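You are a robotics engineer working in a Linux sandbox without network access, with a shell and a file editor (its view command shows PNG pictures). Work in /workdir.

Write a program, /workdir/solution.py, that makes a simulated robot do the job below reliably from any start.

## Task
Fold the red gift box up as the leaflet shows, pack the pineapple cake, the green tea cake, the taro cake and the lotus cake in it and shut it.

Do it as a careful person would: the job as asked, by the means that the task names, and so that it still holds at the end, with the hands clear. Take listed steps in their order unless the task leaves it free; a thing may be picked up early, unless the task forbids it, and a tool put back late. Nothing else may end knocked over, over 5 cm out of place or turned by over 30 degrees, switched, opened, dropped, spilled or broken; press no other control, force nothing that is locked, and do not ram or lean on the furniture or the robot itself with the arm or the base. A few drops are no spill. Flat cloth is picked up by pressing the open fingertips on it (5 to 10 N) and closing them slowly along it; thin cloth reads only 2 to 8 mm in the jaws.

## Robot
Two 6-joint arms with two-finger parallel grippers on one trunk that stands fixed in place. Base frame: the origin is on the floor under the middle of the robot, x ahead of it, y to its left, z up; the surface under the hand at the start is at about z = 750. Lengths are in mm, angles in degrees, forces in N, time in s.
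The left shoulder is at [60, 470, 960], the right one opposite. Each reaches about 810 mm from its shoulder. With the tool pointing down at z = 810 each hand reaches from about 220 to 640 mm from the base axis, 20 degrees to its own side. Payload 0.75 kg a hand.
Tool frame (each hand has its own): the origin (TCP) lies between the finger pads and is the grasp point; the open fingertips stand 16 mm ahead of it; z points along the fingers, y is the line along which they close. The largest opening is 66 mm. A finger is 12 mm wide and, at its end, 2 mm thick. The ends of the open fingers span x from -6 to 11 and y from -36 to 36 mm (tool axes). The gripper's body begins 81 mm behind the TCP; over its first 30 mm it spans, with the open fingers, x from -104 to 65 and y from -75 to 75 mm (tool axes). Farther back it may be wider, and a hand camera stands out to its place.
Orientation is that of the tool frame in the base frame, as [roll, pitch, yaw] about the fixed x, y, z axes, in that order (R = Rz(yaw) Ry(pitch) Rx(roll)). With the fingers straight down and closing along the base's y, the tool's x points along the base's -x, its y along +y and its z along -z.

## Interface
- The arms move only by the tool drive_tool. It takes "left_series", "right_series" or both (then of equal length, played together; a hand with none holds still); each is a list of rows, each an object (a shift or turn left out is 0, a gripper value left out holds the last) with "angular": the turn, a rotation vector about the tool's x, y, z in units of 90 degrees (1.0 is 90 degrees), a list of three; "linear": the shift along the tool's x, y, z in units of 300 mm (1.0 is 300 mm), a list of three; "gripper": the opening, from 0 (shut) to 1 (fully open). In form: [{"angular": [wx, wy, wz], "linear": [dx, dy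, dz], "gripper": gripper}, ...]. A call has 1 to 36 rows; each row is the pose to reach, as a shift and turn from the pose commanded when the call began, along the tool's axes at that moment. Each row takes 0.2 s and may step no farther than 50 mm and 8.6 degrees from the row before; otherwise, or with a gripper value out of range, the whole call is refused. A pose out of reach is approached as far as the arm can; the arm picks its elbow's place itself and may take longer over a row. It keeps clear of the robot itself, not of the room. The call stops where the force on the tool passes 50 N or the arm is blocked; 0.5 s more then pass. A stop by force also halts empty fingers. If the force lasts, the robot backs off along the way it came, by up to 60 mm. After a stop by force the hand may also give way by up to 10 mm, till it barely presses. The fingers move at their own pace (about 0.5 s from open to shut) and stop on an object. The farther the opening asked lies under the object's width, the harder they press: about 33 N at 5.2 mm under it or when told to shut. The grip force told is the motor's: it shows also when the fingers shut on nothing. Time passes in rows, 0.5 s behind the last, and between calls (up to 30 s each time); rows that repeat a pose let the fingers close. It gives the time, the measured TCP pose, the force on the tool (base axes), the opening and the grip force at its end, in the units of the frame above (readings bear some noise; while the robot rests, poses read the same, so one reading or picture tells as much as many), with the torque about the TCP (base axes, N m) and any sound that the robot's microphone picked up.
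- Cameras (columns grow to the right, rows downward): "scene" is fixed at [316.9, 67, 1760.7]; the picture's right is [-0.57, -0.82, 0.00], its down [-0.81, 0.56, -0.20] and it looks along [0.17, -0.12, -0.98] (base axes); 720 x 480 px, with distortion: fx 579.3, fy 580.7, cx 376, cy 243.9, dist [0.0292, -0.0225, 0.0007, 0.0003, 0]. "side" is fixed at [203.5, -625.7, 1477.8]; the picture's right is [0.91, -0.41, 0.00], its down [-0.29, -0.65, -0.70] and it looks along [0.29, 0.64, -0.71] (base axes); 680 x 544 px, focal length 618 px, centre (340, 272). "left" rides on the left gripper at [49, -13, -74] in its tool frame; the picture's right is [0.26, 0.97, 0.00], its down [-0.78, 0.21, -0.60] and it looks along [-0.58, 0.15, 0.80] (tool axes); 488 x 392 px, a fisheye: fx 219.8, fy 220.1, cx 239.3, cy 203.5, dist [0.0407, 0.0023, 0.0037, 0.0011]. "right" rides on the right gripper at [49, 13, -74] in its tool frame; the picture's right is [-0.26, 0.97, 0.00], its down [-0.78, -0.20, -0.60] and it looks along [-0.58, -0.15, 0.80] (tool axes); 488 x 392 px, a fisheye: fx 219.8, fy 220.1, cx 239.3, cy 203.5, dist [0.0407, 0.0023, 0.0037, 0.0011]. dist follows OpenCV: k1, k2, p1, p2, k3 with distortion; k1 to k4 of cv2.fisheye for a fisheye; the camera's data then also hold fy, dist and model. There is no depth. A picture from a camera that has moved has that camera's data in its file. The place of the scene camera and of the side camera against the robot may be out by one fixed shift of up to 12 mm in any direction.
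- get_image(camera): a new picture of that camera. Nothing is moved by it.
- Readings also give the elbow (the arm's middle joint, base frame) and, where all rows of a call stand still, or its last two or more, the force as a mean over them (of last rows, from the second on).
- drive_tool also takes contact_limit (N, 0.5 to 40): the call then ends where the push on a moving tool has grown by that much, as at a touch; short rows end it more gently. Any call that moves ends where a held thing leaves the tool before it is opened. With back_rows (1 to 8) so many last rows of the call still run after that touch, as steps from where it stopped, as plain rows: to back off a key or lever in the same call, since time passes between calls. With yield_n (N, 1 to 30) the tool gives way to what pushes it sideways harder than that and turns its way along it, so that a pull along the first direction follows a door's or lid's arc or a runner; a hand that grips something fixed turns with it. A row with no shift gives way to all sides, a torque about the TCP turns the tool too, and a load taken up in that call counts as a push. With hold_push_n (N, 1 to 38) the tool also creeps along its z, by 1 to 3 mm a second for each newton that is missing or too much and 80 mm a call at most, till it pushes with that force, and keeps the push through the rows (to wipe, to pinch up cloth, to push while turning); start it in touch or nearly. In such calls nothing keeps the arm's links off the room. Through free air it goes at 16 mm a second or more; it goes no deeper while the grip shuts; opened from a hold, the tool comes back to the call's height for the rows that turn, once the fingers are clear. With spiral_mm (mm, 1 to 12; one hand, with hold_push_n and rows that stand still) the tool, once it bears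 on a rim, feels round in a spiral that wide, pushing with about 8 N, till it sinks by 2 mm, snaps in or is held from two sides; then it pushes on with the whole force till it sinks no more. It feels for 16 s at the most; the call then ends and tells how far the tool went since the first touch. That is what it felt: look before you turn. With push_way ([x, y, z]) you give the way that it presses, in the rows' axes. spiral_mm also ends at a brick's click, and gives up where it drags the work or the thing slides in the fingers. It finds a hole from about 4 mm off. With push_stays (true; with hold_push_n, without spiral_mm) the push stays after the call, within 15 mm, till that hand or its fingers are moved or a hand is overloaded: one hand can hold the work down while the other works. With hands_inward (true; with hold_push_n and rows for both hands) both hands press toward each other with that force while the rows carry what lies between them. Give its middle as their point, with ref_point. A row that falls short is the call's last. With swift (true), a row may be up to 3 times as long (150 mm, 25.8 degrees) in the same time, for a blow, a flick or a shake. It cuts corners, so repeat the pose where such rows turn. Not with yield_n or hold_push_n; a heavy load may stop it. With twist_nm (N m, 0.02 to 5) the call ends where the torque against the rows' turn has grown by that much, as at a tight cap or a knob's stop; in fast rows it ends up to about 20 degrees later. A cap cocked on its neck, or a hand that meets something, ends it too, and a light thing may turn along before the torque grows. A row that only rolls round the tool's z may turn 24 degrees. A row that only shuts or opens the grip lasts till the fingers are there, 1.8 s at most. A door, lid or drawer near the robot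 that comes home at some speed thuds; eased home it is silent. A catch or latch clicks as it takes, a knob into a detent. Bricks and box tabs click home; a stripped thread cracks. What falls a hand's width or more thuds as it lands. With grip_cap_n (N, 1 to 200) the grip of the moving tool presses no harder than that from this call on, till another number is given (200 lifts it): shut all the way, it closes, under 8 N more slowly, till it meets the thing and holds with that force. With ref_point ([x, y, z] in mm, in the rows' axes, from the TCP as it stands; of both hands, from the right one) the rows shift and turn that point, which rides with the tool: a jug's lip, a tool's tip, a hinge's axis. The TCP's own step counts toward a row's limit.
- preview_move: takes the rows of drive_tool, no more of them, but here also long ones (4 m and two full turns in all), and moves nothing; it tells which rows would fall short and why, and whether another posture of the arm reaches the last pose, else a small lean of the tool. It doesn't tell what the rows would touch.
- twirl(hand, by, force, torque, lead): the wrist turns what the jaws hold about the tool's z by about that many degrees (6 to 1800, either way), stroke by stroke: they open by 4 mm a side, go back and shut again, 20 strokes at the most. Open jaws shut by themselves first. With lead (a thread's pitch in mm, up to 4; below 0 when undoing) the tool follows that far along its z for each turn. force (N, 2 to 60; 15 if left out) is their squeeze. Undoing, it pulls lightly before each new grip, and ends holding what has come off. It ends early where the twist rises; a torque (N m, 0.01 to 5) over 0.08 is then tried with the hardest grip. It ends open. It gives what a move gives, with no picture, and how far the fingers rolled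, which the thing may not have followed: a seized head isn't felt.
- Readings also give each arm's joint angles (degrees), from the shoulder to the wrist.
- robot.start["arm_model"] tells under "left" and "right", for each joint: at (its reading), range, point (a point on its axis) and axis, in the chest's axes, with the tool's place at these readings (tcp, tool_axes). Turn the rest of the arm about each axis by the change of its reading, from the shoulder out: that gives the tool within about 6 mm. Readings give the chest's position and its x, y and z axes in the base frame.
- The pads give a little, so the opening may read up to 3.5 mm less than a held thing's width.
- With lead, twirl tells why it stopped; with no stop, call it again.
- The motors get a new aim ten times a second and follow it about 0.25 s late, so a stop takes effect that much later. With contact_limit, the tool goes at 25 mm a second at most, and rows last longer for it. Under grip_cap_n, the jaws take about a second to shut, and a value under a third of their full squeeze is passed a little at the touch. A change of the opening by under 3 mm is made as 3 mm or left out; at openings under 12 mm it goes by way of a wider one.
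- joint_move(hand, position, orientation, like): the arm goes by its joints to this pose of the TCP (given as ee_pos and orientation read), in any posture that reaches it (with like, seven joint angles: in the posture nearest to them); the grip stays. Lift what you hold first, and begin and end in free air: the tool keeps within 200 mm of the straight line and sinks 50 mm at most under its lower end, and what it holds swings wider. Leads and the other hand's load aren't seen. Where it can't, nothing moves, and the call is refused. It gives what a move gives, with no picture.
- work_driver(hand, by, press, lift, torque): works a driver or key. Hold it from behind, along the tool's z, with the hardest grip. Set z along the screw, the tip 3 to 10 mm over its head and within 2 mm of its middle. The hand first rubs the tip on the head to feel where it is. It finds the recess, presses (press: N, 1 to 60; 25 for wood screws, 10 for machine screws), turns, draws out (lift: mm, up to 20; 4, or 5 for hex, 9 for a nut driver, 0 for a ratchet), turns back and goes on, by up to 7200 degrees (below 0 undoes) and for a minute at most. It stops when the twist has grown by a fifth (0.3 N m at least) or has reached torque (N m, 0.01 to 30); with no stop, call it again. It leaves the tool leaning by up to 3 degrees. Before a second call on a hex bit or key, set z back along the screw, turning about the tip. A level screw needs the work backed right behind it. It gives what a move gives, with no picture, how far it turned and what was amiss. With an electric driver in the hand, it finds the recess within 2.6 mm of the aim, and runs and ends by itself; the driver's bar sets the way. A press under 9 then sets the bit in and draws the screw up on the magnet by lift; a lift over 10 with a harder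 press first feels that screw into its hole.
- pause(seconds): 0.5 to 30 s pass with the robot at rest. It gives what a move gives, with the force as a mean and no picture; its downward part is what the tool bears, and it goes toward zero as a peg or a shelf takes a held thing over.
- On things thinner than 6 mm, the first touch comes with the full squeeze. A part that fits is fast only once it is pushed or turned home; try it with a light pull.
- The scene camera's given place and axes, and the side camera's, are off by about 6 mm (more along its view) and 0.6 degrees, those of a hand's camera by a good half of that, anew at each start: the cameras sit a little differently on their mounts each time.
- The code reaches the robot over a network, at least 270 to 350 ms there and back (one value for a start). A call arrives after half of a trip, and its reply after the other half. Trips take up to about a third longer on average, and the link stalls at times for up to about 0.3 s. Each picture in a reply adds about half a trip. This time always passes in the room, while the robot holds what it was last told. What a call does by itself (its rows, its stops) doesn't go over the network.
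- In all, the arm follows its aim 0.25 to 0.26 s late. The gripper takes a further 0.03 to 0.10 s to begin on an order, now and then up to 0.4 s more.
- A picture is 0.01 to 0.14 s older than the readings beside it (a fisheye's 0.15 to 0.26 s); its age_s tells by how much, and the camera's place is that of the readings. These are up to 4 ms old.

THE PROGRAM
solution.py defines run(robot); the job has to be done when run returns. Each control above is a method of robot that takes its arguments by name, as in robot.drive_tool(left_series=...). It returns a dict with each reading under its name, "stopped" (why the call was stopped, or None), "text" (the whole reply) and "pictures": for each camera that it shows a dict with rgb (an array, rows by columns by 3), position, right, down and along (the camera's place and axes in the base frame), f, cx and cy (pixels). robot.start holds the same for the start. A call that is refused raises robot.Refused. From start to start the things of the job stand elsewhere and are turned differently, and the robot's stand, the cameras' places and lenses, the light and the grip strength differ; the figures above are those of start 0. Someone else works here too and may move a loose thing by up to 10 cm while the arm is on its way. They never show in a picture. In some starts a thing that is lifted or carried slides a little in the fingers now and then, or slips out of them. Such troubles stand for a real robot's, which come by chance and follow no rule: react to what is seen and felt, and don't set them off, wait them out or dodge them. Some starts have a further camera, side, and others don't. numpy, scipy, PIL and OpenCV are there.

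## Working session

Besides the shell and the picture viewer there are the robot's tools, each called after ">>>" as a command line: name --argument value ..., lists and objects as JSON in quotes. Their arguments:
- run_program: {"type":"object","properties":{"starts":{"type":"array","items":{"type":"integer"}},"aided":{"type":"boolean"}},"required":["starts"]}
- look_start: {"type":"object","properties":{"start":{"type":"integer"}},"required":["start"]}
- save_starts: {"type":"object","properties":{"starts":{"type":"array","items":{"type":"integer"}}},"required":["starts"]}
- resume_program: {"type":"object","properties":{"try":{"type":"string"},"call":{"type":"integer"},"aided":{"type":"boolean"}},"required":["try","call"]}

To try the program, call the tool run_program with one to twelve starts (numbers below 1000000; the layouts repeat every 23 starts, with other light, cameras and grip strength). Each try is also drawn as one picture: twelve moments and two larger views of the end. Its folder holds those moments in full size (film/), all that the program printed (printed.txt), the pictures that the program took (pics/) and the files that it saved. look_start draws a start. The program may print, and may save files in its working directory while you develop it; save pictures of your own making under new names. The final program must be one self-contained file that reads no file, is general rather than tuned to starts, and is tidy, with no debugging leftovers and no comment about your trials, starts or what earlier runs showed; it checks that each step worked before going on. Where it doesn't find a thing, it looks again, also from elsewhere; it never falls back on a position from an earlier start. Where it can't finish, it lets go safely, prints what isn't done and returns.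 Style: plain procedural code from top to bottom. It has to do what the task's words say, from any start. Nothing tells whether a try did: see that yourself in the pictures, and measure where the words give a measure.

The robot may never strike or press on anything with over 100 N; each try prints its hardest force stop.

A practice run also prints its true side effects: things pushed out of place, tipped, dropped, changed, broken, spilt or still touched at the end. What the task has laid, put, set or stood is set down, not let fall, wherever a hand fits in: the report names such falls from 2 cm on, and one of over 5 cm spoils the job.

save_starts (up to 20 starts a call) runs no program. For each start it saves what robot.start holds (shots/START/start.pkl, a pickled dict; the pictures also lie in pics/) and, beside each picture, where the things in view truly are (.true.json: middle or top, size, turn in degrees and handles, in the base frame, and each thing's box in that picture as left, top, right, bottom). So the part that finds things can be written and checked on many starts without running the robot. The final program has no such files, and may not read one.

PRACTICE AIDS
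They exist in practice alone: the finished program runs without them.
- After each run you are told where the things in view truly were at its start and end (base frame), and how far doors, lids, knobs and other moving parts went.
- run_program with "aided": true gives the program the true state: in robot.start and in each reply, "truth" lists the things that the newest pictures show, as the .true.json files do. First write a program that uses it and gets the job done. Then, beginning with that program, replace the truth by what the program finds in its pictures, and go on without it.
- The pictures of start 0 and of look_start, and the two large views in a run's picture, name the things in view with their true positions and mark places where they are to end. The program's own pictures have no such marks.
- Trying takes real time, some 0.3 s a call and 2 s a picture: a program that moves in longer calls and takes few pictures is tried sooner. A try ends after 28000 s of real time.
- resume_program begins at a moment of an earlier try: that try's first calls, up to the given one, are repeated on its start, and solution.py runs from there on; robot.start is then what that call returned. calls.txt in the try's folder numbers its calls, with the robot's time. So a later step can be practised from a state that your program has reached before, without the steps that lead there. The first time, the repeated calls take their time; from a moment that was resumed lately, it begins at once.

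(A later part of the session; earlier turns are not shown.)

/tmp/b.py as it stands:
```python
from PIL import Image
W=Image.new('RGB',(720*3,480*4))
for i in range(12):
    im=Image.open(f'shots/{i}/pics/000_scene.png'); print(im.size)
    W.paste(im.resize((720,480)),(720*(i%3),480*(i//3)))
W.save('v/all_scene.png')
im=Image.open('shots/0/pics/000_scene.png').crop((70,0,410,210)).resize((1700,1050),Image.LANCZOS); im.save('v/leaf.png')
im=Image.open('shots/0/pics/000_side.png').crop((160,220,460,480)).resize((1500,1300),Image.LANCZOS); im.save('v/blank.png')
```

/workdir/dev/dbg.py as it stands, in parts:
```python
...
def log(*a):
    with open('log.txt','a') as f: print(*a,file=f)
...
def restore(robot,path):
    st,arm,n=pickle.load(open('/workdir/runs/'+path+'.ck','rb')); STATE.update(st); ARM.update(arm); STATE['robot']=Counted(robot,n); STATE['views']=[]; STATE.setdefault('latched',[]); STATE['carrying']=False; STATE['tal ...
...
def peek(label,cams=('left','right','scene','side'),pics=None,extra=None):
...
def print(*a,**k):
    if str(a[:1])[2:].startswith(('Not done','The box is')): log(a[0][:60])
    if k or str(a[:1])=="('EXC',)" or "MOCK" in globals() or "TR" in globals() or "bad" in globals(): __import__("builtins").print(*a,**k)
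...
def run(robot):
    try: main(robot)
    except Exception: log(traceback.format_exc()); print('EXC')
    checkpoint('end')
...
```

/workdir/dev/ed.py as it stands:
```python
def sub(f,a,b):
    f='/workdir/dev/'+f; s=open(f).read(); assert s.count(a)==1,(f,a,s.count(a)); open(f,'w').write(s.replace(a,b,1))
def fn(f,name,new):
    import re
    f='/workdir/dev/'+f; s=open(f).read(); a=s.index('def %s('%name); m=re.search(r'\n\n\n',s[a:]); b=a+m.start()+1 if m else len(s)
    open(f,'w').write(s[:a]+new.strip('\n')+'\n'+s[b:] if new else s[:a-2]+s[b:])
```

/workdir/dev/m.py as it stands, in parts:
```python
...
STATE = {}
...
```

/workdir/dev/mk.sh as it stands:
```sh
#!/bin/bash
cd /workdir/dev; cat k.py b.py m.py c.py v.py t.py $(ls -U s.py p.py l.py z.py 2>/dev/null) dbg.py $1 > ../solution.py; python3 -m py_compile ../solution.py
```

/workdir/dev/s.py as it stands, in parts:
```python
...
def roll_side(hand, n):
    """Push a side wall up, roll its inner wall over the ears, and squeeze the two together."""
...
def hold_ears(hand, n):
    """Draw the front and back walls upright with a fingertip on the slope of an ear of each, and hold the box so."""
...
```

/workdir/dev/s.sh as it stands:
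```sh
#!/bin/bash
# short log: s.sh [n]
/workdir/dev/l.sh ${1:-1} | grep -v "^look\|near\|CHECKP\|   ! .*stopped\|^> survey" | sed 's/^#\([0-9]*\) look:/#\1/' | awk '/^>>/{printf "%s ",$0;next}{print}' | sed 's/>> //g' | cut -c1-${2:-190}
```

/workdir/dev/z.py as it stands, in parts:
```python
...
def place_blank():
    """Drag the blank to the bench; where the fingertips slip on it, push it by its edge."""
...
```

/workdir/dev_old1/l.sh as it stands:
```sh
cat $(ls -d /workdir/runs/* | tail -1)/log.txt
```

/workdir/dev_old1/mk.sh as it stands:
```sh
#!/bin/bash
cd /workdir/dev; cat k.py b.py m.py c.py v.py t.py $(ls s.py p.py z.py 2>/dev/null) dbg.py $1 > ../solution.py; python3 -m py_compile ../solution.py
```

```bash
cd /workdir; cat dev/l.sh; tail -5 runs/081_start9/log.txt; cat > dev/r.sh <<'E'
#!/bin/bash
# short log of one run dir: r.sh 081_start2 [width]
cat /workdir/runs/$1/log.txt | grep -v "^look\|near\|CHECKP\|   ! .*stopped\|^> survey" | sed 's/^#\([0-9]*\) look:/#\1/' | awk '/^>>/{printf "%s ",$0;next}{print}' | sed 's/>> //g; s/  */ /g' | cut -c1-${2:-190}
E
chmod +x dev/r.sh; dev/r.sh 081_start2; dev/r.sh 081_start16
```

```text
for d in $(ls -d /workdir/runs/* | tail -${1:-1}); do echo "== $(basename $d)"; cut -c1-230 $d/log.txt | grep -v "^  File\|^ *[~^][~^]"; done
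    with open('log.txt','a') as f: print(*a,file=f)
         ~~~~^^^^^^^^^^^^^^^
RecursionError: maximum recursion depth exceeded

CHECKPOINT end call 574
2 find_blank 44 clear_bench found (5s, 8 pics) p[327. 536.] err [3.1 1.5] 1 g[376. 406.] err [8.9 0.4] -2 t[ 423. -203.] err [8.8 2.6] 1 l[ 602. -186.] err [6.8 1.6] 1 
54 park taro 68 park lotus 79 place_blank #0 | box 396 18 743 -35 t0
85 drag_blank #1 | box 420 -9 743 -19 t0
96 drag_blank #2 | box 407 -26 743 -9 t0
107 raise_walls 107 work_front right #3 front=7 | box 409 -25 743 -8 t0
122 work_front right #4 front=30 | box 409 -25 743 -8 t0
136 work_front right #5 fear+=-32 fear-=-32 front=79 | box 414 -19 743 -8 t0
149 work_back left #6 lid=28 | box 414 -21 743 -8 t0
168 work_back left #7 back=79 bear+=-33 bear-=-33 lid=-44 | box 413 -22 743 -8 t0
185 fold_ears left + 185 turn_box #8 bear+=-28 | box 399 0 743 90 t0
200 work_ears left #9 bear+=85 bear-=-31 fear+=79 | box 399 0 743 90 t0
216 fold_ears right - 216 work_ears right #10 bear-=84 fear-=79 | box 399 0 743 90 t0
232 fold_side left + 232 work_side left + #11 inner+=29 | box 400 -1 743 89 t0
250 work_side left + #12 back=84 bear+=49 front=76 inner+=78 lid=-38 outer+=6 wing+=-8 wing-=-64 | box 302 85 757 45 t11
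315 turn_box #13 bear-=78 | box 401 6 743 90 t0
329 work_side left + #14 bear+=30 bear-=81 fear-=61 inner+=84 | box 406 7 743 88 t0
387 work_side left + #15 inner+=86 | box 407 9 743 88 t0
451 work_side left + #16 bear-=79 | box 407 9 743 87 t0
513 work_side left + #17 bear+=49 bear-=69 front=51 inner+=67 top+=-2 | box 366 -38 743 68 t0
TROUBLE a side wall doesn't click in ['fold_side:1615']
#18 trouble: | box 366 -38 743 68 t0
Traceback (most recent call last):
 File "solution.py", line 1725, in run
 try: main(robot)
 ~~~~^^^^^^^
 File "solution.py", line 1775, in main
 real_run(Counted(robot))
 ~~~~~~~~^^^^^^^^^^^^^^^^
 File "solution.py", line 1670, in run
 print("Not done: %s." % "; ".join(map(FIRST, job)))
 ~~~~~^^^^^^^^^^^^^^^^^^^^^^^^^^^^^^^^^^^^^^^^^^^^^^
 File "solution.py", line 1721, in print
 if str(a[:1])[2:].startswith(('Not done','The box is')): log(a[0][:60])
 ~~~^^^^^^^^^^^
 File "solution.py", line 1677, in log
 with open('log.txt','a') as f: print(*a,file=f)
 ~~~~~^^^^^^^^^^^
 File "solution.py", line 1721, in print
 if str(a[:1])[2:].startswith(('Not done','The box is')): log(a[0][:60])
 ~~~^^^^^^^^^^^
 File "solution.py", line 1677, in log
 with open('log.txt','a') as f: print(*a,file=f)
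 ~~~~~^^^^^^^^^^^
 File "solution.py", line 1721, in print
 if str(a[:1])[2:].startswith(('Not done','The box is')): log(a[0][:60])
 ~~~^^^^^^^^^^^
 File "solution.py", line 1677, in log
 with open('log.txt','a') as f: print(*a,file=f)
 ~~~~~^^^^^^^^^^^
 File "solution.py", line 1721, in print
 if str(a[:1])[2:].startswith(('Not done','The box is')): log(a[0][:60])
 ~~~^^^^^^^^^^^
 File "solution.py", line 1677, in log
 with open('log.txt','a') as f: print(*a,file=f)
 ~~~~~^^^^^^^^^^^
 File "solution.py", line 1721, in print
 if str(a[:1])[2:].startswith(('Not done','The box is')): log(a[0][:60])
 ~~~^^^^^^^^^^^
 File "solution.py", line 1677, in log
 with open('log.txt','a') as f: print(*a,file=f)
 ~~~~~^^^^^^^^^^^
 File "solution.py", line 1721, in print
 if str(a[:1])[2:].startswith(('Not done','The box is')): log(a[0][:60])
 ~~~^^^^^^^^^^^
 File "solution.py", line 1677, in log
 with open('log.txt','a') as f: print(*a,file=f)
 ~~~~~^^^^^^^^^^^
 File "solution.py", line 1721, in print
 if str(a[:1])[2:].startswith(('Not done','The box is')): log(a[0][:60])
 ~~~^^^^^^^^^^^
 File "solution.py", line 1677, in log
 with open('log.txt','a') as f: print(*a,file=f)
 ~~~~~^^^^^^^^^^^
 File "solution.py", line 1721, in print
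 if str(a[:1])[2:].startswith(('Not done','The box is')): log(a[0][:60])
 ~~~^^^^^^^^^^^
 File "solution.py", line 1677, in log
 with open('log.txt','a') as f: print(*a,file=f)
 ~~~~~^^^^^^^^^^^
 File "solution.py", line 1721, in print
 if str(a[:1])[2:].startswith(('Not done','The box is')): log(a[0][:60])
 ~~~^^^^^^^^^^^
 File "solution.py", line 1677, in log
 with open('log.txt','a') as f: print(*a,file=f)
 ~~~~~^^^^^^^^^^^
 File "solution.py", line 1721, in print
 if str(a[:1])[2:].startswith(('Not done','The box is')): log(a[0][:60])
 ~~~^^^^^^^^^^^
 File "solution.py", line 1677, in log
 with open('log.txt','a') as f: print(*a,file=f)
 ~~~~~^^^^^^^^^^^
 File "solution.py", line 1721, in print
 if str(a[:1])[2:].startswith(('Not done','The box is')): log(a[0][:60])
 ~~~^^^^^^^^^^^
 File "solution.py", line 1677, in log
 with open('log.txt','a') as f: print(*a,file=f)
 ~~~~~^^^^^^^^^^^
 File "solution.py", line 1721, in print
 if str(a[:1])[2:].startswith(('Not done','The box is')): log(a[0][:60])
 ~~~^^^^^^^^^^^
 File "solution.py", line 1677, in log
 with open('log.txt','a') as f: print(*a,file=f)
 ~~~~~^^^^^^^^^^^
 File "solution.py", line 1721, in print
 if str(a[:1])[2:].startswith(('Not done','The box is')): log(a[0][:60])
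 ~~~^^^^^^^^^^^
 File "solution.py", line 1677, in log
 with open('log.txt','a') as f: print(*a,file=f)
 ~~~~~^^^^^^^^^^^
 File "solution.py", line 1721, in print
 if str(a[:1])[2:].startswith(('Not done','The box is')): log(a[0][:60])
 ~~~^^^^^^^^^^^
 File "solution.py", line 1677, in log
 with open('log.txt','a') as f: print(*a,file=f)
 ~~~~~^^^^^^^^^^^
 File "solution.py", line 1721, in print
 if str(a[:1])[2:].startswith(('Not done','The box is')): log(a[0][:60])
 ~~~^^^^^^^^^^^
 File "solution.py", line 1677, in log
 with open('log.txt','a') as f: print(*a,file=f)
 ~~~~~^^^^^^^^^^^
 File "solution.py", line 1721, in print
 if str(a[:1])[2:].startswith(('Not done','The box is')): log(a[0][:60])
 ~~~^^^^^^^^^^^
 File "solution.py", line 1677, in log
 with open('log.txt','a') as f: print(*a,file=f)
 ~~~~~^^^^^^^^^^^
 File "solution.py", line 1721, in print
 if str(a[:1])[2:].startswith(('Not done','The box is')): log(a[0][:60])
 ~~~^^^^^^^^^^^
 File "solution.py", line 1677, in log
 with open('log.txt','a') as f: print(*a,file=f)
 ~~~~~^^^^^^^^^^^
 File "solution.py", line 1721, in print
 if str(a[:1])[2:].startswith(('Not done','The box is')): log(a[0][:60])
 ~~~^^^^^^^^^^^
 File "solution.py", line 1677, in log
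 with open('log.txt','a') as f: print(*a,file=f)
 ~~~~~^^^^^^^^^^^
 File "solution.py", line 1721, in print
 if str(a[:1])[2:].startswith(('Not done','The box is')): log(a[0][:60])
 ~~~^^^^^^^^^^^
 File "solution.py", line 1677, in log
 with open('log.txt','a') as f: print(*a,file=f)
 ~~~~~^^^^^^^^^^^
 File "solution.py", line 1721, in print
 if str(a[:1])[2:].startswith(('Not done','The box is')): log(a[0][:60])
 ~~~^^^^^^^^^^^
 File "solution.py", line 1677, in log
 with open('log.txt','a') as f: print(*a,file=f)
 ~~~~~^^^^^^^^^^^
 File "solution.py", line 1721, in print
 if str(a[:1])[2:].startswith(('Not done','The box is')): log(a[0][:60])
 ~~~^^^^^^^^^^^
 File "solution.py", line 1677, in log
 with open('log.txt','a') as f: print(*a,file=f)
 ~~~~~^^^^^^^^^^^
 File "solution.py", line 1721, in print
 if str(a[:1])[2:].startswith(('Not done','The box is')): log(a[0][:60])
 ~~~^^^^^^^^^^^
 File "solution.py", line 1677, in log
 with open('log.txt','a') as f: print(*a,file=f)
 ~~~~~^^^^^^^^^^^
 File "solution.py", line 1721, in print
 if str(a[:1])[2:].startswith(('Not done','The box is')): log(a[0][:60])
 ~~~^^^^^^^^^^^
 File "solution.py", line 1677, in log
 with open('log.txt','a') as f: print(*a,file=f)
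 ~~~~~^^^^^^^^^^^
 File "solution.py", line 1721, in print
 if str(a[:1])[2:].startswith(('Not done','The box is')): log(a[0][:60])
 ~~~^^^^^^^^^^^
 File "solution.py", line 1677, in log
 with open('log.txt','a') as f: print(*a,file=f)
 ~~~~~^^^^^^^^^^^
 File "solution.py", line 1721, in print
 if str(a[:1])[2:].startswith(('Not done','The box is')): log(a[0][:60])
 ~~~^^^^^^^^^^^
 File "solution.py", line 1677, in log
 with open('log.txt','a') as f: print(*a,file=f)
 ~~~~~^^^^^^^^^^^
 File "solution.py", line 1721, in print
 if str(a[:1])[2:].startswith(('Not done','The box is')): log(a[0][:60])
 ~~~^^^^^^^^^^^
 File "solution.py", line 1677, in log
 with open('log.txt','a') as f: print(*a,file=f)
 ~~~~~^^^^^^^^^^^
 File "solution.py", line 1721, in print
 if str(a[:1])[2:].startswith(('Not done','The box is')): log(a[0][:60])
 ~~~^^^^^^^^^^^
 File "solution.py", line 1677, in log
 with open('log.txt','a') as f: print(*a,file=f)
 ~~~~~^^^^^^^^^^^
 File "solution.py", line 1721, in print
 if str(a[:1])[2:].startswith(('Not done','The box is')): log(a[0][:60])
 ~~~^^^^^^^^^^^
 File "solution.py", line 1677, in log
 with open('log.txt','a') as f: print(*a,file=f)
 ~~~~~^^^^^^^^^^^
 File "solution.py", line 1721, in print
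 if str(a[:1])[2:].startswith(('Not done','The box is')): log(a[0][:60])
 ~~~^^^^^^^^^^^
 File "solution.py", line 1677, in log
 with open('log.txt','a') as f: print(*a,file=f)
 ~~~~~^^^^^^^^^^^
 File "solution.py", line 1721, in print
 if str(a[:1])[2:].startswith(('Not done','The box is')): log(a[0][:60])
 ~~~^^^^^^^^^^^
 File "solution.py", line 1677, in log
 with open('log.txt','a') as f: print(*a,file=f)
 ~~~~~^^^^^^^^^^^
 File "solution.py", line 1721, in print
 if str(a[:1])[2:].startswith(('Not done','The box is')): log(a[0][:60])
 ~~~^^^^^^^^^^^
 File "solution.py", line 1677, in log
 with open('log.txt','a') as f: print(*a,file=f)
 ~~~~~^^^^^^^^^^^
 File "solution.py", line 1721, in print
 if str(a[:1])[2:].startswith(('Not done','The box is')): log(a[0][:60])
 ~~~^^^^^^^^^^^
 File "solution.py", line 1677, in log
 with open('log.txt','a') as f: print(*a,file=f)
 ~~~~~^^^^^^^^^^^
 File "solution.py", line 1721, in print
 if str(a[:1])[2:].startswith(('Not done','The box is')): log(a[0][:60])
 ~~~^^^^^^^^^^^
 File "solution.py", line 1677, in log
 with open('log.txt','a') as f: print(*a,file=f)
 ~~~~~^^^^^^^^^^^
 File "solution.py", line 1721, in print
 if str(a[:1])[2:].startswith(('Not done','The box is')): log(a[0][:60])
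 ~~~^^^^^^^^^^^
 File "solution.py", line 1677, in log
 with open('log.txt','a') as f: print(*a,file=f)
 ~~~~~^^^^^^^^^^^
 File "solution.py", line 1721, in print
 if str(a[:1])[2:].startswith(('Not done','The box is')): log(a[0][:60])
 ~~~^^^^^^^^^^^
 File "solution.py", line 1677, in log
 with open('log.txt','a') as f: print(*a,file=f)
 ~~~~~^^^^^^^^^^^
 File "solution.py", line 1721, in print
 if str(a[:1])[2:].startswith(('Not done','The box is')): log(a[0][:60])
 ~~~^^^^^^^^^^^
 File "solution.py", line 1677, in log
 with open('log.txt','a') as f: print(*a,file=f)
 ~~~~~^^^^^^^^^^^
 File "solution.py", line 1721, in print
 if str(a[:1])[2:].startswith(('Not done','The box is')): log(a[0][:60])
 ~~~^^^^^^^^^^^
 File "solution.py", line 1677, in log
 with open('log.txt','a') as f: print(*a,file=f)
 ~~~~~^^^^^^^^^^^
 File "solution.py", line 1721, in print
 if str(a[:1])[2:].startswith(('Not done','The box is')): log(a[0][:60])
 ~~~^^^^^^^^^^^
 File "solution.py", line 1677, in log
 with open('log.txt','a') as f: print(*a,file=f)
 ~~~~~^^^^^^^^^^^
 File "solution.py", line 1721, in print
 if str(a[:1])[2:].startswith(('Not done','The box is')): log(a[0][:60])
 ~~~^^^^^^^^^^^
 File "solution.py", line 1677, in log
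 with open('log.txt','a') as f: print(*a,file=f)
 ~~~~~^^^^^^^^^^^
 File "solution.py", line 1721, in print
 if str(a[:1])[2:].startswith(('Not done','The box is')): log(a[0][:60])
 ~~~^^^^^^^^^^^
 File "solution.py", line 1677, in log
 with open('log.txt','a') as f: print(*a,file=f)
 ~~~~~^^^^^^^^^^^
 File "solution.py", line 1721, in print
 if str(a[:1])[2:].startswith(('Not done','The box is')): log(a[0][:60])
 ~~~^^^^^^^^^^^
 File "solution.py", line 1677, in log
 with open('log.txt','a') as f: print(*a,file=f)
 ~~~~~^^^^^^^^^^^
 File "solution.py", line 1721, in print
 if str(a[:1])[2:].startswith(('Not done','The box is')): log(a[0][:60])
 ~~~^^^^^^^^^^^
 File "solution.py", line 1677, in log
 with open('log.txt','a') as f: print(*a,file=f)
 ~~~~~^^^^^^^^^^^
 File "solution.py", line 1721, in print
 if str(a[:1])[2:].startswith(('Not done','The box is')): log(a[0][:60])
 ~~~^^^^^^^^^^^
 File "solution.py", line 1677, in log
 with open('log.txt','a') as f: print(*a,file=f)
 ~~~~~^^^^^^^^^^^
 File "solution.py", line 1721, in print
 if str(a[:1])[2:].startswith(('Not done','The box is')): log(a[0][:60])
 ~~~^^^^^^^^^^^
 File "solution.py", line 1677, in log
 with open('log.txt','a') as f: print(*a,file=f)
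 ~~~~~^^^^^^^^^^^
 File "solution.py", line 1721, in print
 if str(a[:1])[2:].startswith(('Not done','The box is')): log(a[0][:60])
 ~~~^^^^^^^^^^^
 File "solution.py", line 1677, in log
 with open('log.txt','a') as f: print(*a,file=f)
 ~~~~~^^^^^^^^^^^
 File "solution.py", line 1721, in print
 if str(a[:1])[2:].startswith(('Not done','The box is')): log(a[0][:60])
 ~~~^^^^^^^^^^^
 File "solution.py", line 1677, in log
 with open('log.txt','a') as f: print(*a,file=f)
 ~~~~~^^^^^^^^^^^
 File "solution.py", line 1721, in print
 if str(a[:1])[2:].startswith(('Not done','The box is')): log(a[0][:60])
 ~~~^^^^^^^^^^^
 File "solution.py", line 1677, in log
 with open('log.txt','a') as f: print(*a,file=f)
 ~~~~~^^^^^^^^^^^
 File "solution.py", line 1721, in print
 if str(a[:1])[2:].startswith(('Not done','The box is')): log(a[0][:60])
 ~~~^^^^^^^^^^^
 File "solution.py", line 1677, in log
 with open('log.txt','a') as f: print(*a,file=f)
 ~~~~~^^^^^^^^^^^
 File "solution.py", line 1721, in print
 if str(a[:1])[2:].startswith(('Not done','The box is')): log(a[0][:60])
 ~~~^^^^^^^^^^^
 File "solution.py", line 1677, in log
 with open('log.txt','a') as f: print(*a,file=f)
 ~~~~~^^^^^^^^^^^
 File "solution.py", line 1721, in print
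 if str(a[:1])[2:].startswith(('Not done','The box is')): log(a[0][:60])
 ~~~^^^^^^^^^^^
 File "solution.py", line 1677, in log
 with open('log.txt','a') as f: print(*a,file=f)
 ~~~~~^^^^^^^^^^^
 File "solution.py", line 1721, in print
 if str(a[:1])[2:].startswith(('Not done','The box is')): log(a[0][:60])
 ~~~^^^^^^^^^^^
 File "solution.py", line 1677, in log
 with open('log.txt','a') as f: print(*a,file=f)
 ~~~~~^^^^^^^^^^^
 File "solution.py", line 1721, in print
 if str(a[:1])[2:].startswith(('Not done','The box is')): log(a[0][:60])
 ~~~^^^^^^^^^^^
 File "solution.py", line 1677, in log
 with open('log.txt','a') as f: print(*a,file=f)
 ~~~~~^^^^^^^^^^^
 File "solution.py", line 1721, in print
 if str(a[:1])[2:].startswith(('Not done','The box is')): log(a[0][:60])
 ~~~^^^^^^^^^^^
 File "solution.py", line 1677, in log
 with open('log.txt','a') as f: print(*a,file=f)
 ~~~~~^^^^^^^^^^^
 File "solution.py", line 1721, in print
 if str(a[:1])[2:].startswith(('Not done','The box is')): log(a[0][:60])
 ~~~^^^^^^^^^^^
 File "solution.py", line 1677, in log
 with open('log.txt','a') as f: print(*a,file=f)
 ~~~~~^^^^^^^^^^^
 File "solution.py", line 1721, in print
 if str(a[:1])[2:].startswith(('Not done','The box is')): log(a[0][:60])
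< truncated lines 365-5645 >
...int(*a,file=f)
 ~~~~~^^^^^^^^^^^
 File "solution.py", line 1721, in print
 if str(a[:1])[2:].startswith(('Not done','The box is')): log(a[0][:60])
 ~~~^^^^^^^^^^^
 File "solution.py", line 1677, in log
 with open('log.txt','a') as f: print(*a,file=f)
 ~~~~~^^^^^^^^^^^
 File "solution.py", line 1721, in print
 if str(a[:1])[2:].startswith(('Not done','The box is')): log(a[0][:60])
 ~~~^^^^^^^^^^^
 File "solution.py", line 1677, in log
 with open('log.txt','a') as f: print(*a,file=f)
 ~~~~~^^^^^^^^^^^
 File "solution.py", line 1721, in print
 if str(a[:1])[2:].startswith(('Not done','The box is')): log(a[0][:60])
 ~~~^^^^^^^^^^^
 File "solution.py", line 1677, in log
 with open('log.txt','a') as f: print(*a,file=f)
 ~~~~~^^^^^^^^^^^
 File "solution.py", line 1721, in print
 if str(a[:1])[2:].startswith(('Not done','The box is')): log(a[0][:60])
 ~~~^^^^^^^^^^^
 File "solution.py", line 1677, in log
 with open('log.txt','a') as f: print(*a,file=f)
 ~~~~~^^^^^^^^^^^
 File "solution.py", line 1721, in print
 if str(a[:1])[2:].startswith(('Not done','The box is')): log(a[0][:60])
 ~~~^^^^^^^^^^^
 File "solution.py", line 1677, in log
 with open('log.txt','a') as f: print(*a,file=f)
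 ~~~~~^^^^^^^^^^^
 File "solution.py", line 1721, in print
 if str(a[:1])[2:].startswith(('Not done','The box is')): log(a[0][:60])
 ~~~^^^^^^^^^^^
 File "solution.py", line 1677, in log
 with open('log.txt','a') as f: print(*a,file=f)
 ~~~~~^^^^^^^^^^^
 File "solution.py", line 1721, in print
 if str(a[:1])[2:].startswith(('Not done','The box is')): log(a[0][:60])
 ~~~^^^^^^^^^^^
 File "solution.py", line 1677, in log
 with open('log.txt','a') as f: print(*a,file=f)
 ~~~~~^^^^^^^^^^^
 File "solution.py", line 1721, in print
 if str(a[:1])[2:].startswith(('Not done','The box is')): log(a[0][:60])
 ~~~^^^^^^^^^^^
 File "solution.py", line 1677, in log
 with open('log.txt','a') as f: print(*a,file=f)
 ~~~~~^^^^^^^^^^^
 File "solution.py", line 1721, in print
 if str(a[:1])[2:].startswith(('Not done','The box is')): log(a[0][:60])
 ~~~^^^^^^^^^^^
 File "solution.py", line 1677, in log
 with open('log.txt','a') as f: print(*a,file=f)
 ~~~~~^^^^^^^^^^^
 File "solution.py", line 1721, in print
 if str(a[:1])[2:].startswith(('Not done','The box is')): log(a[0][:60])
 ~~~^^^^^^^^^^^
 File "solution.py", line 1677, in log
 with open('log.txt','a') as f: print(*a,file=f)
 ~~~~~^^^^^^^^^^^
 File "solution.py", line 1721, in print
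 if str(a[:1])[2:].startswith(('Not done','The box is')): log(a[0][:60])
 ~~~^^^^^^^^^^^
 File "solution.py", line 1677, in log
 with open('log.txt','a') as f: print(*a,file=f)
 ~~~~~^^^^^^^^^^^
 File "solution.py", line 1721, in print
 if str(a[:1])[2:].startswith(('Not done','The box is')): log(a[0][:60])
 ~~~^^^^^^^^^^^
 File "solution.py", line 1677, in log
 with open('log.txt','a') as f: print(*a,file=f)
 ~~~~~^^^^^^^^^^^
 File "solution.py", line 1721, in print
 if str(a[:1])[2:].startswith(('Not done','The box is')): log(a[0][:60])
 ~~~^^^^^^^^^^^
 File "solution.py", line 1677, in log
 with open('log.txt','a') as f: print(*a,file=f)
 ~~~~~^^^^^^^^^^^
 File "solution.py", line 1721, in print
 if str(a[:1])[2:].startswith(('Not done','The box is')): log(a[0][:60])
 ~~~^^^^^^^^^^^
 File "solution.py", line 1677, in log
 with open('log.txt','a') as f: print(*a,file=f)
 ~~~~~^^^^^^^^^^^
 File "solution.py", line 1721, in print
 if str(a[:1])[2:].startswith(('Not done','The box is')): log(a[0][:60])
 ~~~^^^^^^^^^^^
 File "solution.py", line 1677, in log
 with open('log.txt','a') as f: print(*a,file=f)
 ~~~~~^^^^^^^^^^^
 File "solution.py", line 1721, in print
 if str(a[:1])[2:].startswith(('Not done','The box is')): log(a[0][:60])
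 ~~~^^^^^^^^^^^
 File "solution.py", line 1677, in log
 with open('log.txt','a') as f: print(*a,file=f)
 ~~~~~^^^^^^^^^^^
 File "solution.py", line 1721, in print
 if str(a[:1])[2:].startswith(('Not done','The box is')): log(a[0][:60])
 ~~~^^^^^^^^^^^
 File "solution.py", line 1677, in log
 with open('log.txt','a') as f: print(*a,file=f)
 ~~~~~^^^^^^^^^^^
 File "solution.py", line 1721, in print
 if str(a[:1])[2:].startswith(('Not done','The box is')): log(a[0][:60])
 ~~~^^^^^^^^^^^
 File "solution.py", line 1677, in log
 with open('log.txt','a') as f: print(*a,file=f)
 ~~~~~^^^^^^^^^^^
 File "solution.py", line 1721, in print
 if str(a[:1])[2:].startswith(('Not done','The box is')): log(a[0][:60])
 ~~~^^^^^^^^^^^
 File "solution.py", line 1677, in log
 with open('log.txt','a') as f: print(*a,file=f)
 ~~~~~^^^^^^^^^^^
 File "solution.py", line 1721, in print
 if str(a[:1])[2:].startswith(('Not done','The box is')): log(a[0][:60])
 ~~~^^^^^^^^^^^
 File "solution.py", line 1677, in log
 with open('log.txt','a') as f: print(*a,file=f)
 ~~~~~^^^^^^^^^^^
 File "solution.py", line 1721, in print
 if str(a[:1])[2:].startswith(('Not done','The box is')): log(a[0][:60])
 ~~~^^^^^^^^^^^
 File "solution.py", line 1677, in log
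 with open('log.txt','a') as f: print(*a,file=f)
 ~~~~~^^^^^^^^^^^
 File "solution.py", line 1721, in print
 if str(a[:1])[2:].startswith(('Not done','The box is')): log(a[0][:60])
 ~~~^^^^^^^^^^^
 File "solution.py", line 1677, in log
 with open('log.txt','a') as f: print(*a,file=f)
 ~~~~~^^^^^^^^^^^
 File "solution.py", line 1721, in print
 if str(a[:1])[2:].startswith(('Not done','The box is')): log(a[0][:60])
 ~~~^^^^^^^^^^^
 File "solution.py", line 1677, in log
 with open('log.txt','a') as f: print(*a,file=f)
 ~~~~~^^^^^^^^^^^
 File "solution.py", line 1721, in print
 if str(a[:1])[2:].startswith(('Not done','The box is')): log(a[0][:60])
 ~~~^^^^^^^^^^^
 File "solution.py", line 1677, in log
 with open('log.txt','a') as f: print(*a,file=f)
 ~~~~~^^^^^^^^^^^
 File "solution.py", line 1721, in print
 if str(a[:1])[2:].startswith(('Not done','The box is')): log(a[0][:60])
 ~~~^^^^^^^^^^^
 File "solution.py", line 1677, in log
 with open('log.txt','a') as f: print(*a,file=f)
 ~~~~~^^^^^^^^^^^
 File "solution.py", line 1721, in print
 if str(a[:1])[2:].startswith(('Not done','The box is')): log(a[0][:60])
 ~~~^^^^^^^^^^^
 File "solution.py", line 1677, in log
 with open('log.txt','a') as f: print(*a,file=f)
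 ~~~~~^^^^^^^^^^^
 File "solution.py", line 1721, in print
 if str(a[:1])[2:].startswith(('Not done','The box is')): log(a[0][:60])
 ~~~^^^^^^^^^^^
 File "solution.py", line 1677, in log
 with open('log.txt','a') as f: print(*a,file=f)
 ~~~~~^^^^^^^^^^^
 File "solution.py", line 1721, in print
 if str(a[:1])[2:].startswith(('Not done','The box is')): log(a[0][:60])
 ~~~^^^^^^^^^^^
 File "solution.py", line 1677, in log
 with open('log.txt','a') as f: print(*a,file=f)
 ~~~~~^^^^^^^^^^^
 File "solution.py", line 1721, in print
 if str(a[:1])[2:].startswith(('Not done','The box is')): log(a[0][:60])
 ~~~^^^^^^^^^^^
 File "solution.py", line 1677, in log
 with open('log.txt','a') as f: print(*a,file=f)
 ~~~~~^^^^^^^^^^^
 File "solution.py", line 1721, in print
 if str(a[:1])[2:].startswith(('Not done','The box is')): log(a[0][:60])
 ~~~^^^^^^^^^^^
 File "solution.py", line 1677, in log
 with open('log.txt','a') as f: print(*a,file=f)
 ~~~~~^^^^^^^^^^^
 File "solution.py", line 1721, in print
 if str(a[:1])[2:].startswith(('Not done','The box is')): log(a[0][:60])
 ~~~^^^^^^^^^^^
 File "solution.py", line 1677, in log
 with open('log.txt','a') as f: print(*a,file=f)
 ~~~~~^^^^^^^^^^^
 File "solution.py", line 1721, in print
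 if str(a[:1])[2:].startswith(('Not done','The box is')): log(a[0][:60])
 ~~~^^^^^^^^^^^
 File "solution.py", line 1677, in log
 with open('log.txt','a') as f: print(*a,file=f)
 ~~~~~^^^^^^^^^^^
 File "solution.py", line 1721, in print
 if str(a[:1])[2:].startswith(('Not done','The box is')): log(a[0][:60])
 ~~~^^^^^^^^^^^
 File "solution.py", line 1677, in log
 with open('log.txt','a') as f: print(*a,file=f)
 ~~~~~^^^^^^^^^^^
 File "solution.py", line 1721, in print
 if str(a[:1])[2:].startswith(('Not done','The box is')): log(a[0][:60])
 ~~~^^^^^^^^^^^
 File "solution.py", line 1677, in log
 with open('log.txt','a') as f: print(*a,file=f)
 ~~~~~^^^^^^^^^^^
 File "solution.py", line 1721, in print
 if str(a[:1])[2:].startswith(('Not done','The box is')): log(a[0][:60])
 ~~~^^^^^^^^^^^
 File "solution.py", line 1677, in log
 with open('log.txt','a') as f: print(*a,file=f)
 ~~~~~^^^^^^^^^^^
 File "solution.py", line 1721, in print
 if str(a[:1])[2:].startswith(('Not done','The box is')): log(a[0][:60])
 ~~~^^^^^^^^^^^
 File "solution.py", line 1677, in log
 with open('log.txt','a') as f: print(*a,file=f)
 ~~~~~^^^^^^^^^^^
 File "solution.py", line 1721, in print
 if str(a[:1])[2:].startswith(('Not done','The box is')): log(a[0][:60])
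 ~~~^^^^^^^^^^^
 File "solution.py", line 1677, in log
 with open('log.txt','a') as f: print(*a,file=f)
 ~~~~~^^^^^^^^^^^
 File "solution.py", line 1721, in print
 if str(a[:1])[2:].startswith(('Not done','The box is')): log(a[0][:60])
 ~~~^^^^^^^^^^^
 File "solution.py", line 1677, in log
 with open('log.txt','a') as f: print(*a,file=f)
 ~~~~~^^^^^^^^^^^
 File "solution.py", line 1721, in print
 if str(a[:1])[2:].startswith(('Not done','The box is')): log(a[0][:60])
 ~~~^^^^^^^^^^^
 File "solution.py", line 1677, in log
 with open('log.txt','a') as f: print(*a,file=f)
 ~~~~~^^^^^^^^^^^
 File "solution.py", line 1721, in print
 if str(a[:1])[2:].startswith(('Not done','The box is')): log(a[0][:60])
 ~~~^^^^^^^^^^^
 File "solution.py", line 1677, in log
 with open('log.txt','a') as f: print(*a,file=f)
 ~~~~~^^^^^^^^^^^
 File "solution.py", line 1721, in print
 if str(a[:1])[2:].startswith(('Not done','The box is')): log(a[0][:60])
 ~~~^^^^^^^^^^^
 File "solution.py", line 1677, in log
 with open('log.txt','a') as f: print(*a,file=f)
 ~~~~~^^^^^^^^^^^
 File "solution.py", line 1721, in print
 if str(a[:1])[2:].startswith(('Not done','The box is')): log(a[0][:60])
 ~~~^^^^^^^^^^^
 File "solution.py", line 1677, in log
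 with open('log.txt','a') as f: print(*a,file=f)
 ~~~~~^^^^^^^^^^^
 File "solution.py", line 1721, in print
 if str(a[:1])[2:].startswith(('Not done','The box is')): log(a[0][:60])
 ~~~^^^^^^^^^^^
 File "solution.py", line 1677, in log
 with open('log.txt','a') as f: print(*a,file=f)
 ~~~~~^^^^^^^^^^^
 File "solution.py", line 1721, in print
 if str(a[:1])[2:].startswith(('Not done','The box is')): log(a[0][:60])
 ~~~^^^^^^^^^^^
 File "solution.py", line 1677, in log
 with open('log.txt','a') as f: print(*a,file=f)
 ~~~~~^^^^^^^^^^^
 File "solution.py", line 1721, in print
 if str(a[:1])[2:].startswith(('Not done','The box is')): log(a[0][:60])
 ~~~^^^^^^^^^^^
 File "solution.py", line 1677, in log
 with open('log.txt','a') as f: print(*a,file=f)
 ~~~~~^^^^^^^^^^^
 File "solution.py", line 1721, in print
 if str(a[:1])[2:].startswith(('Not done','The box is')): log(a[0][:60])
 ~~~^^^^^^^^^^^
 File "solution.py", line 1677, in log
 with open('log.txt','a') as f: print(*a,file=f)
 ~~~~~^^^^^^^^^^^
 File "solution.py", line 1721, in print
 if str(a[:1])[2:].startswith(('Not done','The box is')): log(a[0][:60])
 ~~~^^^^^^^^^^^
 File "solution.py", line 1677, in log
 with open('log.txt','a') as f: print(*a,file=f)
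 ~~~~~^^^^^^^^^^^
 File "solution.py", line 1721, in print
 if str(a[:1])[2:].startswith(('Not done','The box is')): log(a[0][:60])
 ~~~^^^^^^^^^^^
 File "solution.py", line 1677, in log
 with open('log.txt','a') as f: print(*a,file=f)
 ~~~~~^^^^^^^^^^^
 File "solution.py", line 1721, in print
 if str(a[:1])[2:].startswith(('Not done','The box is')): log(a[0][:60])
 ~~~^^^^^^^^^^^
 File "solution.py", line 1677, in log
 with open('log.txt','a') as f: print(*a,file=f)
 ~~~~~^^^^^^^^^^^
 File "solution.py", line 1721, in print
 if str(a[:1])[2:].startswith(('Not done','The box is')): log(a[0][:60])
 ~~~^^^^^^^^^^^
 File "solution.py", line 1677, in log
 with open('log.txt','a') as f: print(*a,file=f)
 ~~~~~^^^^^^^^^^^
 File "solution.py", line 1721, in print
 if str(a[:1])[2:].startswith(('Not done','The box is')): log(a[0][:60])
 ~~~^^^^^^^^^^^
 File "solution.py", line 1677, in log
 with open('log.txt','a') as f: print(*a,file=f)
 ~~~~~^^^^^^^^^^^
 File "solution.py", line 1721, in print
 if str(a[:1])[2:].startswith(('Not done','The box is')): log(a[0][:60])
 ~~~^^^^^^^^^^^
 File "solution.py", line 1677, in log
 with open('log.txt','a') as f: print(*a,file=f)
 ~~~~~^^^^^^^^^^^
 File "solution.py", line 1721, in print
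 if str(a[:1])[2:].startswith(('Not done','The box is')): log(a[0][:60])
 ~~~^^^^^^^^^^^
 File "solution.py", line 1677, in log
 with open('log.txt','a') as f: print(*a,file=f)
 ~~~~~^^^^^^^^^^^
 File "solution.py", line 1721, in print
 if str(a[:1])[2:].startswith(('Not done','The box is')): log(a[0][:60])
 ~~~^^^^^^^^^^^
 File "solution.py", line 1677, in log
 with open('log.txt','a') as f: print(*a,file=f)
 ~~~~~^^^^^^^^^^^
 File "solution.py", line 1721, in print
 if str(a[:1])[2:].startswith(('Not done','The box is')): log(a[0][:60])
 ~~~^^^^^^^^^^^
 File "solution.py", line 1677, in log
 with open('log.txt','a') as f: print(*a,file=f)
 ~~~~~^^^^^^^^^^^
 File "solution.py", line 1721, in print
 if str(a[:1])[2:].startswith(('Not done','The box is')): log(a[0][:60])
 ~~~^^^^^^^^^^^
 File "solution.py", line 1677, in log
 with open('log.txt','a') as f: print(*a,file=f)
 ~~~~~^^^^^^^^^^^
 File "solution.py", line 1721, in print
 if str(a[:1])[2:].startswith(('Not done','The box is')): log(a[0][:60])
 ~~~^^^^^^^^^^^
 File "solution.py", line 1677, in log
 with open('log.txt','a') as f: print(*a,file=f)
 ~~~~~^^^^^^^^^^^
 File "solution.py", line 1721, in print
 if str(a[:1])[2:].startswith(('Not done','The box is')): log(a[0][:60])
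 ~~~^^^^^^^^^^^
 File "solution.py", line 1677, in log
 with open('log.txt','a') as f: print(*a,file=f)
 ~~~~~^^^^^^^^^^^
 File "solution.py", line 1721, in print
 if str(a[:1])[2:].startswith(('Not done','The box is')): log(a[0][:60])
 ~~~^^^^^^^^^^^
 File "solution.py", line 1677, in log
 with open('log.txt','a') as f: print(*a,file=f)
 ~~~~~^^^^^^^^^^^
 File "solution.py", line 1721, in print
 if str(a[:1])[2:].startswith(('Not done','The box is')): log(a[0][:60])
 ~~~^^^^^^^^^^^
 File "solution.py", line 1677, in log
 with open('log.txt','a') as f: print(*a,file=f)
 ~~~~~^^^^^^^^^^^
 File "solution.py", line 1721, in print
 if str(a[:1])[2:].startswith(('Not done','The box is')): log(a[0][:60])
 ~~~^^^^^^^^^^^
 File "solution.py", line 1677, in log
 with open('log.txt','a') as f: print(*a,file=f)
 ~~~~~^^^^^^^^^^^
 File "solution.py", line 1721, in print
 if str(a[:1])[2:].startswith(('Not done','The box is')): log(a[0][:60])
 ~~~^^^^^^^^^^^
 File "solution.py", line 1677, in log
 with open('log.txt','a') as f: print(*a,file=f)
 ~~~~~^^^^^^^^^^^
 File "solution.py", line 1721, in print
 if str(a[:1])[2:].startswith(('Not done','The box is')): log(a[0][:60])
 ~~~^^^^^^^^^^^
 File "solution.py", line 1677, in log
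 with open('log.txt','a') as f: print(*a,file=f)
 ~~~~^^^^^^^^^^^^^^^
RecursionError: maximum recursion depth exceeded
```

```bash
cd /workdir/dev; python3 - <<'E'
from ed import *
sub('dbg.py',"with open('log.txt','a') as f: print(*a,file=f)","with open('log.txt','a') as f: __import__('builtins').print(*a,file=f)")
sub('dbg.py',"log(traceback.format_exc())","log(traceback.format_exc()[-700:])")
import glob
for f in glob.glob('/workdir/runs/081*/log.txt'):
    s=open(f).read(); open(f,'w').write(s[:s.find('Traceback')])
E
sed -i 's/| cut -c1-${2:-190}/| cut -c1-${2:-190} | head -90/' r.sh s.sh
./r.sh 081_start16; grep -A8 "^>> 250" ../runs/081_start2/log.txt | cut -c1-250; ./r.sh 081_start9 | sed -n '/raise_walls/,$p'; ./r.sh 081_start0 | sed -n '/raise_walls/,$p'
```

```text
2 find_blank 44 clear_bench found (6s, 8 pics) p[520. 367.] err [-2.2 5.2] 0 g[569. 301.] err [-2.7 5.6] -1 t[610. -92.] err [-1.3 2.1] 2 l[ 657. -174.] err [2.1 6.2] -1 
54 park green tea 74 park taro 92 place_blank #0 | box 389 74 755 -69 t0
98 drag_blank #1 | box 400 -30 755 -2 t0
109 raise_walls 109 work_front right #2 | box 403 -26 755 -4 t0
127 work_front right #3 | box 407 -22 755 -5 t0
142 work_front right #4 | box 411 -17 755 -7 t0
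160 work_front right #5 | box 413 -12 755 -9 t0
176 work_front right #6 | box 416 -7 755 -11 t0
TROUBLE the front wall doesn't stay up ['raise_walls:1545']
#7 trouble: | box 416 -7 755 -11 t0
>> 250 work_side left +
look 0.70 (1s) box [308.2  74.1 740.8] 46.5 moved [ 73.6  99.  -43.3] back=87 bear+=90 bear-=86 fear+=88 fear-=81 front=75 inner+=40 lid=-39 outer+=-8 top+=35 tuck=-7
#12 look: back=84 bear+=49 front=76 inner+=78 lid=-38 outer+=6 wing+=-8 wing-=-64 | box 302 85 757 45 t11
>> 315 turn_box
look 0.79 (0s) box [407.8   6.7 740.8] 90.4 moved [ 6.7 -0.8  0.4] back=67 bear+=87 bear-=84 fear+=81 fear-=83 front=81 inner+=44 lid=-24 outer+=4 top+=35 tuck=2
#13 look: bear-=78 | box 401 6 743 90 t0
>> 329 work_side left +
look 0.82 (0s) box [413.3   7.3 740.8] 88.4 moved [ 0.6 -5.6 -2.1] back=70 bear+=80 bear-=85 fear+=82 fear-=62 front=70 inner+=50 lid=-44 outer+=4 top+=35 tuck=6
#14 look: bear+=30 bear-=81 fear-=61 inner+=84 | box 406 7 743 88 t0
127 raise_walls 127 work_front right #2 front=5 | box 367 -23 742 -1 t0
142 work_front right #3 front=27 | box 370 -21 742 -1 t0
157 work_front right #4 fear+=-35 fear-=-35 front=82 | box 376 -17 742 0 t0
170 work_back left #5 lid=27 | box 377 -20 742 0 t0
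189 work_back left #6 back=80 bear+=-34 bear-=-34 lid=-45 | box 379 -22 742 1 t0
206 fold_ears left + 206 turn_box #7 bear+=-27 | box 412 1 742 90 t0
221 work_ears left #8 bear+=86 bear-=-32 fear+=78 | box 412 1 742 90 t0
237 fold_ears right - 237 work_ears right #9 bear-=83 fear-=80 | box 413 1 742 90 t0
253 fold_side left + 253 work_side left + #10 inner+=14 top+=8 | box 416 -1 742 90 t0
268 work_side left + ! 282 heard: click, click
#11 bear+=90 bear-=70 fear+=90 fear-=74 inner+=101 outer+=90 top+=78 | box 417 3 742 89 t0
295 fold_side right - 295 work_side right - #12 inner-=5 top-=17 | box 419 8 742 90 t0
312 work_side right - ! 327 heard: click, click
#13 bear-=90 inner-=94 outer-=90 top-=85 | box 423 11 742 90 t0
338 press_tops 348 pack_cakes #14 inner+=92 inner-=87 lid=-49 top+=87 top-=92 | box 423 10 742 90 t0
354 pack taro #15 | box 424 6 742 89 t0
384 pack lotus #16 | box 424 5 742 89 t0
408 pack pineapple #17 | box 425 6 742 89 t0
435 pack green tea #18 | box 424 5 742 90 t0
459 shut_lid 459 work_wing left wing+ #19 lid=-30 wing+=87 | box 425 4 742 89 t0
479 bring left #20 inner+=94 top+=86 wing+=80 | box 434 26 742 90 t0
492 work_wing right wing- #21 wing-=86 | box 434 28 742 90 t0
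512 work_tuck #22 tuck=52 | box 434 28 742 90 t0
531 work_lid #23 back=91 lid=44 wing+=87 | box 424 25 742 97 t0
554 work_lid #24 front=89 lid=91 tuck=88 wing-=89 | box 407 18 742 96 t0
126 raise_walls 126 work_front right #4 front=6 | box 379 -16 751 7 t0
141 work_front right #5 front=31 | box 380 -16 751 7 t0
156 work_front right #6 fear+=-33 fear-=-33 front=79 | box 382 -13 751 8 t0
171 work_back left #7 lid=28 | box 383 -16 751 8 t0
189 work_back left #8 back=78 bear+=-34 bear-=-34 lid=-47 | box 383 -16 751 8 t0
206 fold_ears left + 206 turn_box #9 bear+=-25 | box 404 -1 752 90 t0
219 work_ears left #10 bear+=85 bear-=-32 fear+=80 | box 403 -1 751 89 t0
235 fold_ears right - 235 work_ears right #11 bear-=82 fear-=79 | box 403 0 751 89 t0
251 fold_side left + 251 work_side left + #12 inner+=13 top+=5 | box 403 -1 751 89 t0
266 work_side left + ! 298 heard: click, click
#13 bear+=90 bear-=77 inner+=88 outer+=90 top+=92 | box 399 0 751 89 t0
317 fold_side right - 317 work_side right - #14 inner-=25 top-=3 | box 400 2 751 89 t0
333 work_side right - ! 366 heard: click, click
#15 bear-=90 fear-=90 inner-=88 outer-=90 top-=92 | box 394 3 751 91 t0
386 press_tops 396 pack_cakes #16 | box 393 3 751 91 t0
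402 pack lotus #17 | box 394 0 751 90 t0
432 pack taro #18 | box 393 -1 751 90 t0
456 pack pineapple #19 | box 393 -1 751 91 t0
480 pack green tea #20 | box 393 -1 751 91 t0
506 shut_lid 506 bring left #21 inner+=89 top+=90 | box 421 25 751 90 t0
519 work_wing left wing+ #22 lid=-31 wing+=85 | box 419 22 751 89 t0
539 work_wing right wing- #23 lid=-28 wing-=86 | box 420 25 751 90 t0
559 work_tuck #24 tuck=52 | box 420 25 751 90 t0
579 work_lid #25 back=91 front=89 lid=91 tuck=88 wing+=89 wing-=89 | box 404 22 751 90 t0
```

```bash
cd /workdir/dev; cat > e22.py <<'E'
def main(robot):
    restore(robot,'081_start2/250'); log(STATE['folds'])
    hold_ears('right','-'); peek('held')
    STATE['talk']=6; STATE['cams']=('left','right','scene','side')
    roll_side('left','+')
E
./mk.sh e22.py; cat pk.sh
```

```text
#!/bin/bash
# pk.sh [run] idx... : stack peek pictures into v/m.png
python3 - "$@" <<'P'
import sys,glob,cv2,numpy as np
a=sys.argv[1:]; run=sorted(glob.glob('/workdir/runs/*'))[-1]
if a and '_' in a[0]: run='/workdir/runs/'+a.pop(0)
fs=[f'{run}/pk{int(i):02d}.png' for i in a] or sorted(glob.glob(run+'/pk*.png'))
rows=[[]]
for f in fs:
    im=cv2.imread(f)
    if im is None: continue
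    if sum(i.shape[1] for i in rows[-1])+im.shape[1]>1960: rows.append([])
    rows[-1].append(im)
rows=[np.hstack(r) for r in rows]; w=max(r.shape[1] for r in rows)
cv2.imwrite('/workdir/v/m.png',np.vstack([np.pad(r,((0,0),(0,w-r.shape[1]),(0,0))) for r in rows]))
P
```

>>> resume_program --try "081_start2" --call 250 --aided true

```text
start 2: the program ran to its end; ended at 575 s after 62 calls; force stops 0; side effects: gift box left front ear is still touched; gift box left back ear is still touched; gift box right side is still touched; gift box right inner is still touched; picture: runs/082_start2/film.png
truly, at the start (base frame, mm): red gift box middle [396.0, 18.0, 743.0], turned -35.0 degrees; pineapple cake middle [324.0, 535.0, 752.0], turned -56.0 degrees; red gift box inside top [398.0, 21.0, 744.0], turned -35.0 degrees; green tea cake middle [367.0, 406.0, 752.0], turned -96.0 degrees; taro cake middle [414.0, -206.0, 752.0], turned 29.0 degrees; lotus cake middle [595.0, -188.0, 752.0], turned 42.0 degrees; red gift box left lid wing middle [411.0, 205.0, 743.0], turned to 0.0 degrees (shut 90.0, open 0.0); red gift box left back ear middle [353.0, 145.0, 743.0], turned to 0.0 degrees (shut 90.0, open 0.0); red gift box front wall middle [349.0, -47.0, 743.0], turned to 0.0 degrees (shut 90.0, open 0.0); red gift box right front ear middle [438.0, -109.0, 743.0], turned to -0.0 degrees (shut 90.0, open 0.0); red gift box left wall top middle [278.0, 102.0, 743.0], turned to 0.0 degrees (shut 90.0, open 0.0); red gift box left inner wall middle [254.0, 119.0, 743.0], turned to 0.0 degrees (shut 90.0, open 0.0); red gift box left outer wall middle [302.0, 85.0, 743.0], turned to -0.0 degrees (shut 90.0, open 0.0); red gift box left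 front ear middle [262.0, 16.0, 743.0], turned to -0.0 degrees (shut 90.0, open 0.0); red gift box lid middle [488.0, 148.0, 743.0], turned to -0.0 degrees (shut 90.0, open 0.0); red gift box back wall middle [443.0, 84.0, 743.0], turned to -0.0 degrees (shut 90.0, open 0.0)
truly, at the end (base frame, mm): red gift box middle [400.0, -2.0, 743.0], turned 90.0 degrees; pineapple cake middle [324.0, 535.0, 752.0], turned -56.0 degrees; red gift box inside top [396.0, -2.0, 744.0], turned 90.0 degrees; green tea cake middle [367.0, 406.0, 752.0], turned -96.0 degrees; taro cake middle [333.0, -334.0, 752.0], turned 29.0 degrees; lotus cake middle [481.0, -300.0, 752.0], turned 42.0 degrees; red gift box right inner wall middle [400.0, 80.0, 773.0], turned to 122.4 degrees (shut 90.0, open 0.0); red gift box right outer wall middle [400.0, 86.0, 769.0], turned to 90.6 degrees (shut 90.0, open 0.0); red gift box right back ear middle [369.0, 83.0, 768.0], turned to 89.9 degrees (shut 90.0, open 0.0); red gift box right wall top middle [400.0, 82.0, 798.0], turned to 56.9 degrees (shut 90.0, open 0.0); red gift box left back ear middle [369.0, -89.0, 768.0], turned to 85.4 degrees (shut 90.0, open 0.0); red gift box left front ear middle [431.0, -90.0, 768.0], turned to 83.2 degrees (shut 90.0, open 0.0); red gift box left outer wall middle [400.0, -117.0, 743.0], turned to 0.8 degrees (shut 90.0, open 0.0); red gift box left wall top middle [400.0, -147.0, 743.0], turned to 0.0 degrees (shut 90.0, open 0.0); red gift box back wall middle [346.0, -2.0, 769.0], turned to 89.6 degrees (shut 90.0, open 0.0); red gift box right lid wing middle [307.0, 94.0, 833.0], turned to 1.1 degrees (shut 90.0, open 0.0)
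truly, parts that move: red gift box left lid wing turns from 90 (shut) to 0 (open) degrees: 0 at the start, 0 to 1.1 on the way, 0.6 at the end; red gift box left back ear turns from 90 (shut) to 0 (open) degrees: 0 at the start, -33 to 162 on the way, 85.4 at the end; red gift box front wall turns from 90 (shut) to 0 (open) degrees: 0 at the start, 0 to 153.1 on the way, 87.9 at the end; red gift box right front ear turns from 90 (shut) to 0 (open) degrees: -0 at the start, -47.5 to 155.3 on the way, 95.3 at the end; red gift box left wall top turns from 90 (shut) to 0 (open) degrees: 0 at the start, 0 to 0 on the way, 0 at the end; red gift box left inner wall turns from 90 (shut) to 0 (open) degrees: 0 at the start, 0 to 0 on the way, 0 at the end; red gift box left outer wall turns from 90 (shut) to 0 (open) degrees: -0 at the start, -0.1 to 2.5 on the way, 0.8 at the end; red gift box left front ear turns from 90 (shut) to 0 (open) degrees: -0 at the start, -47.5 to 154.8 on the way, 83.2 at the end
```

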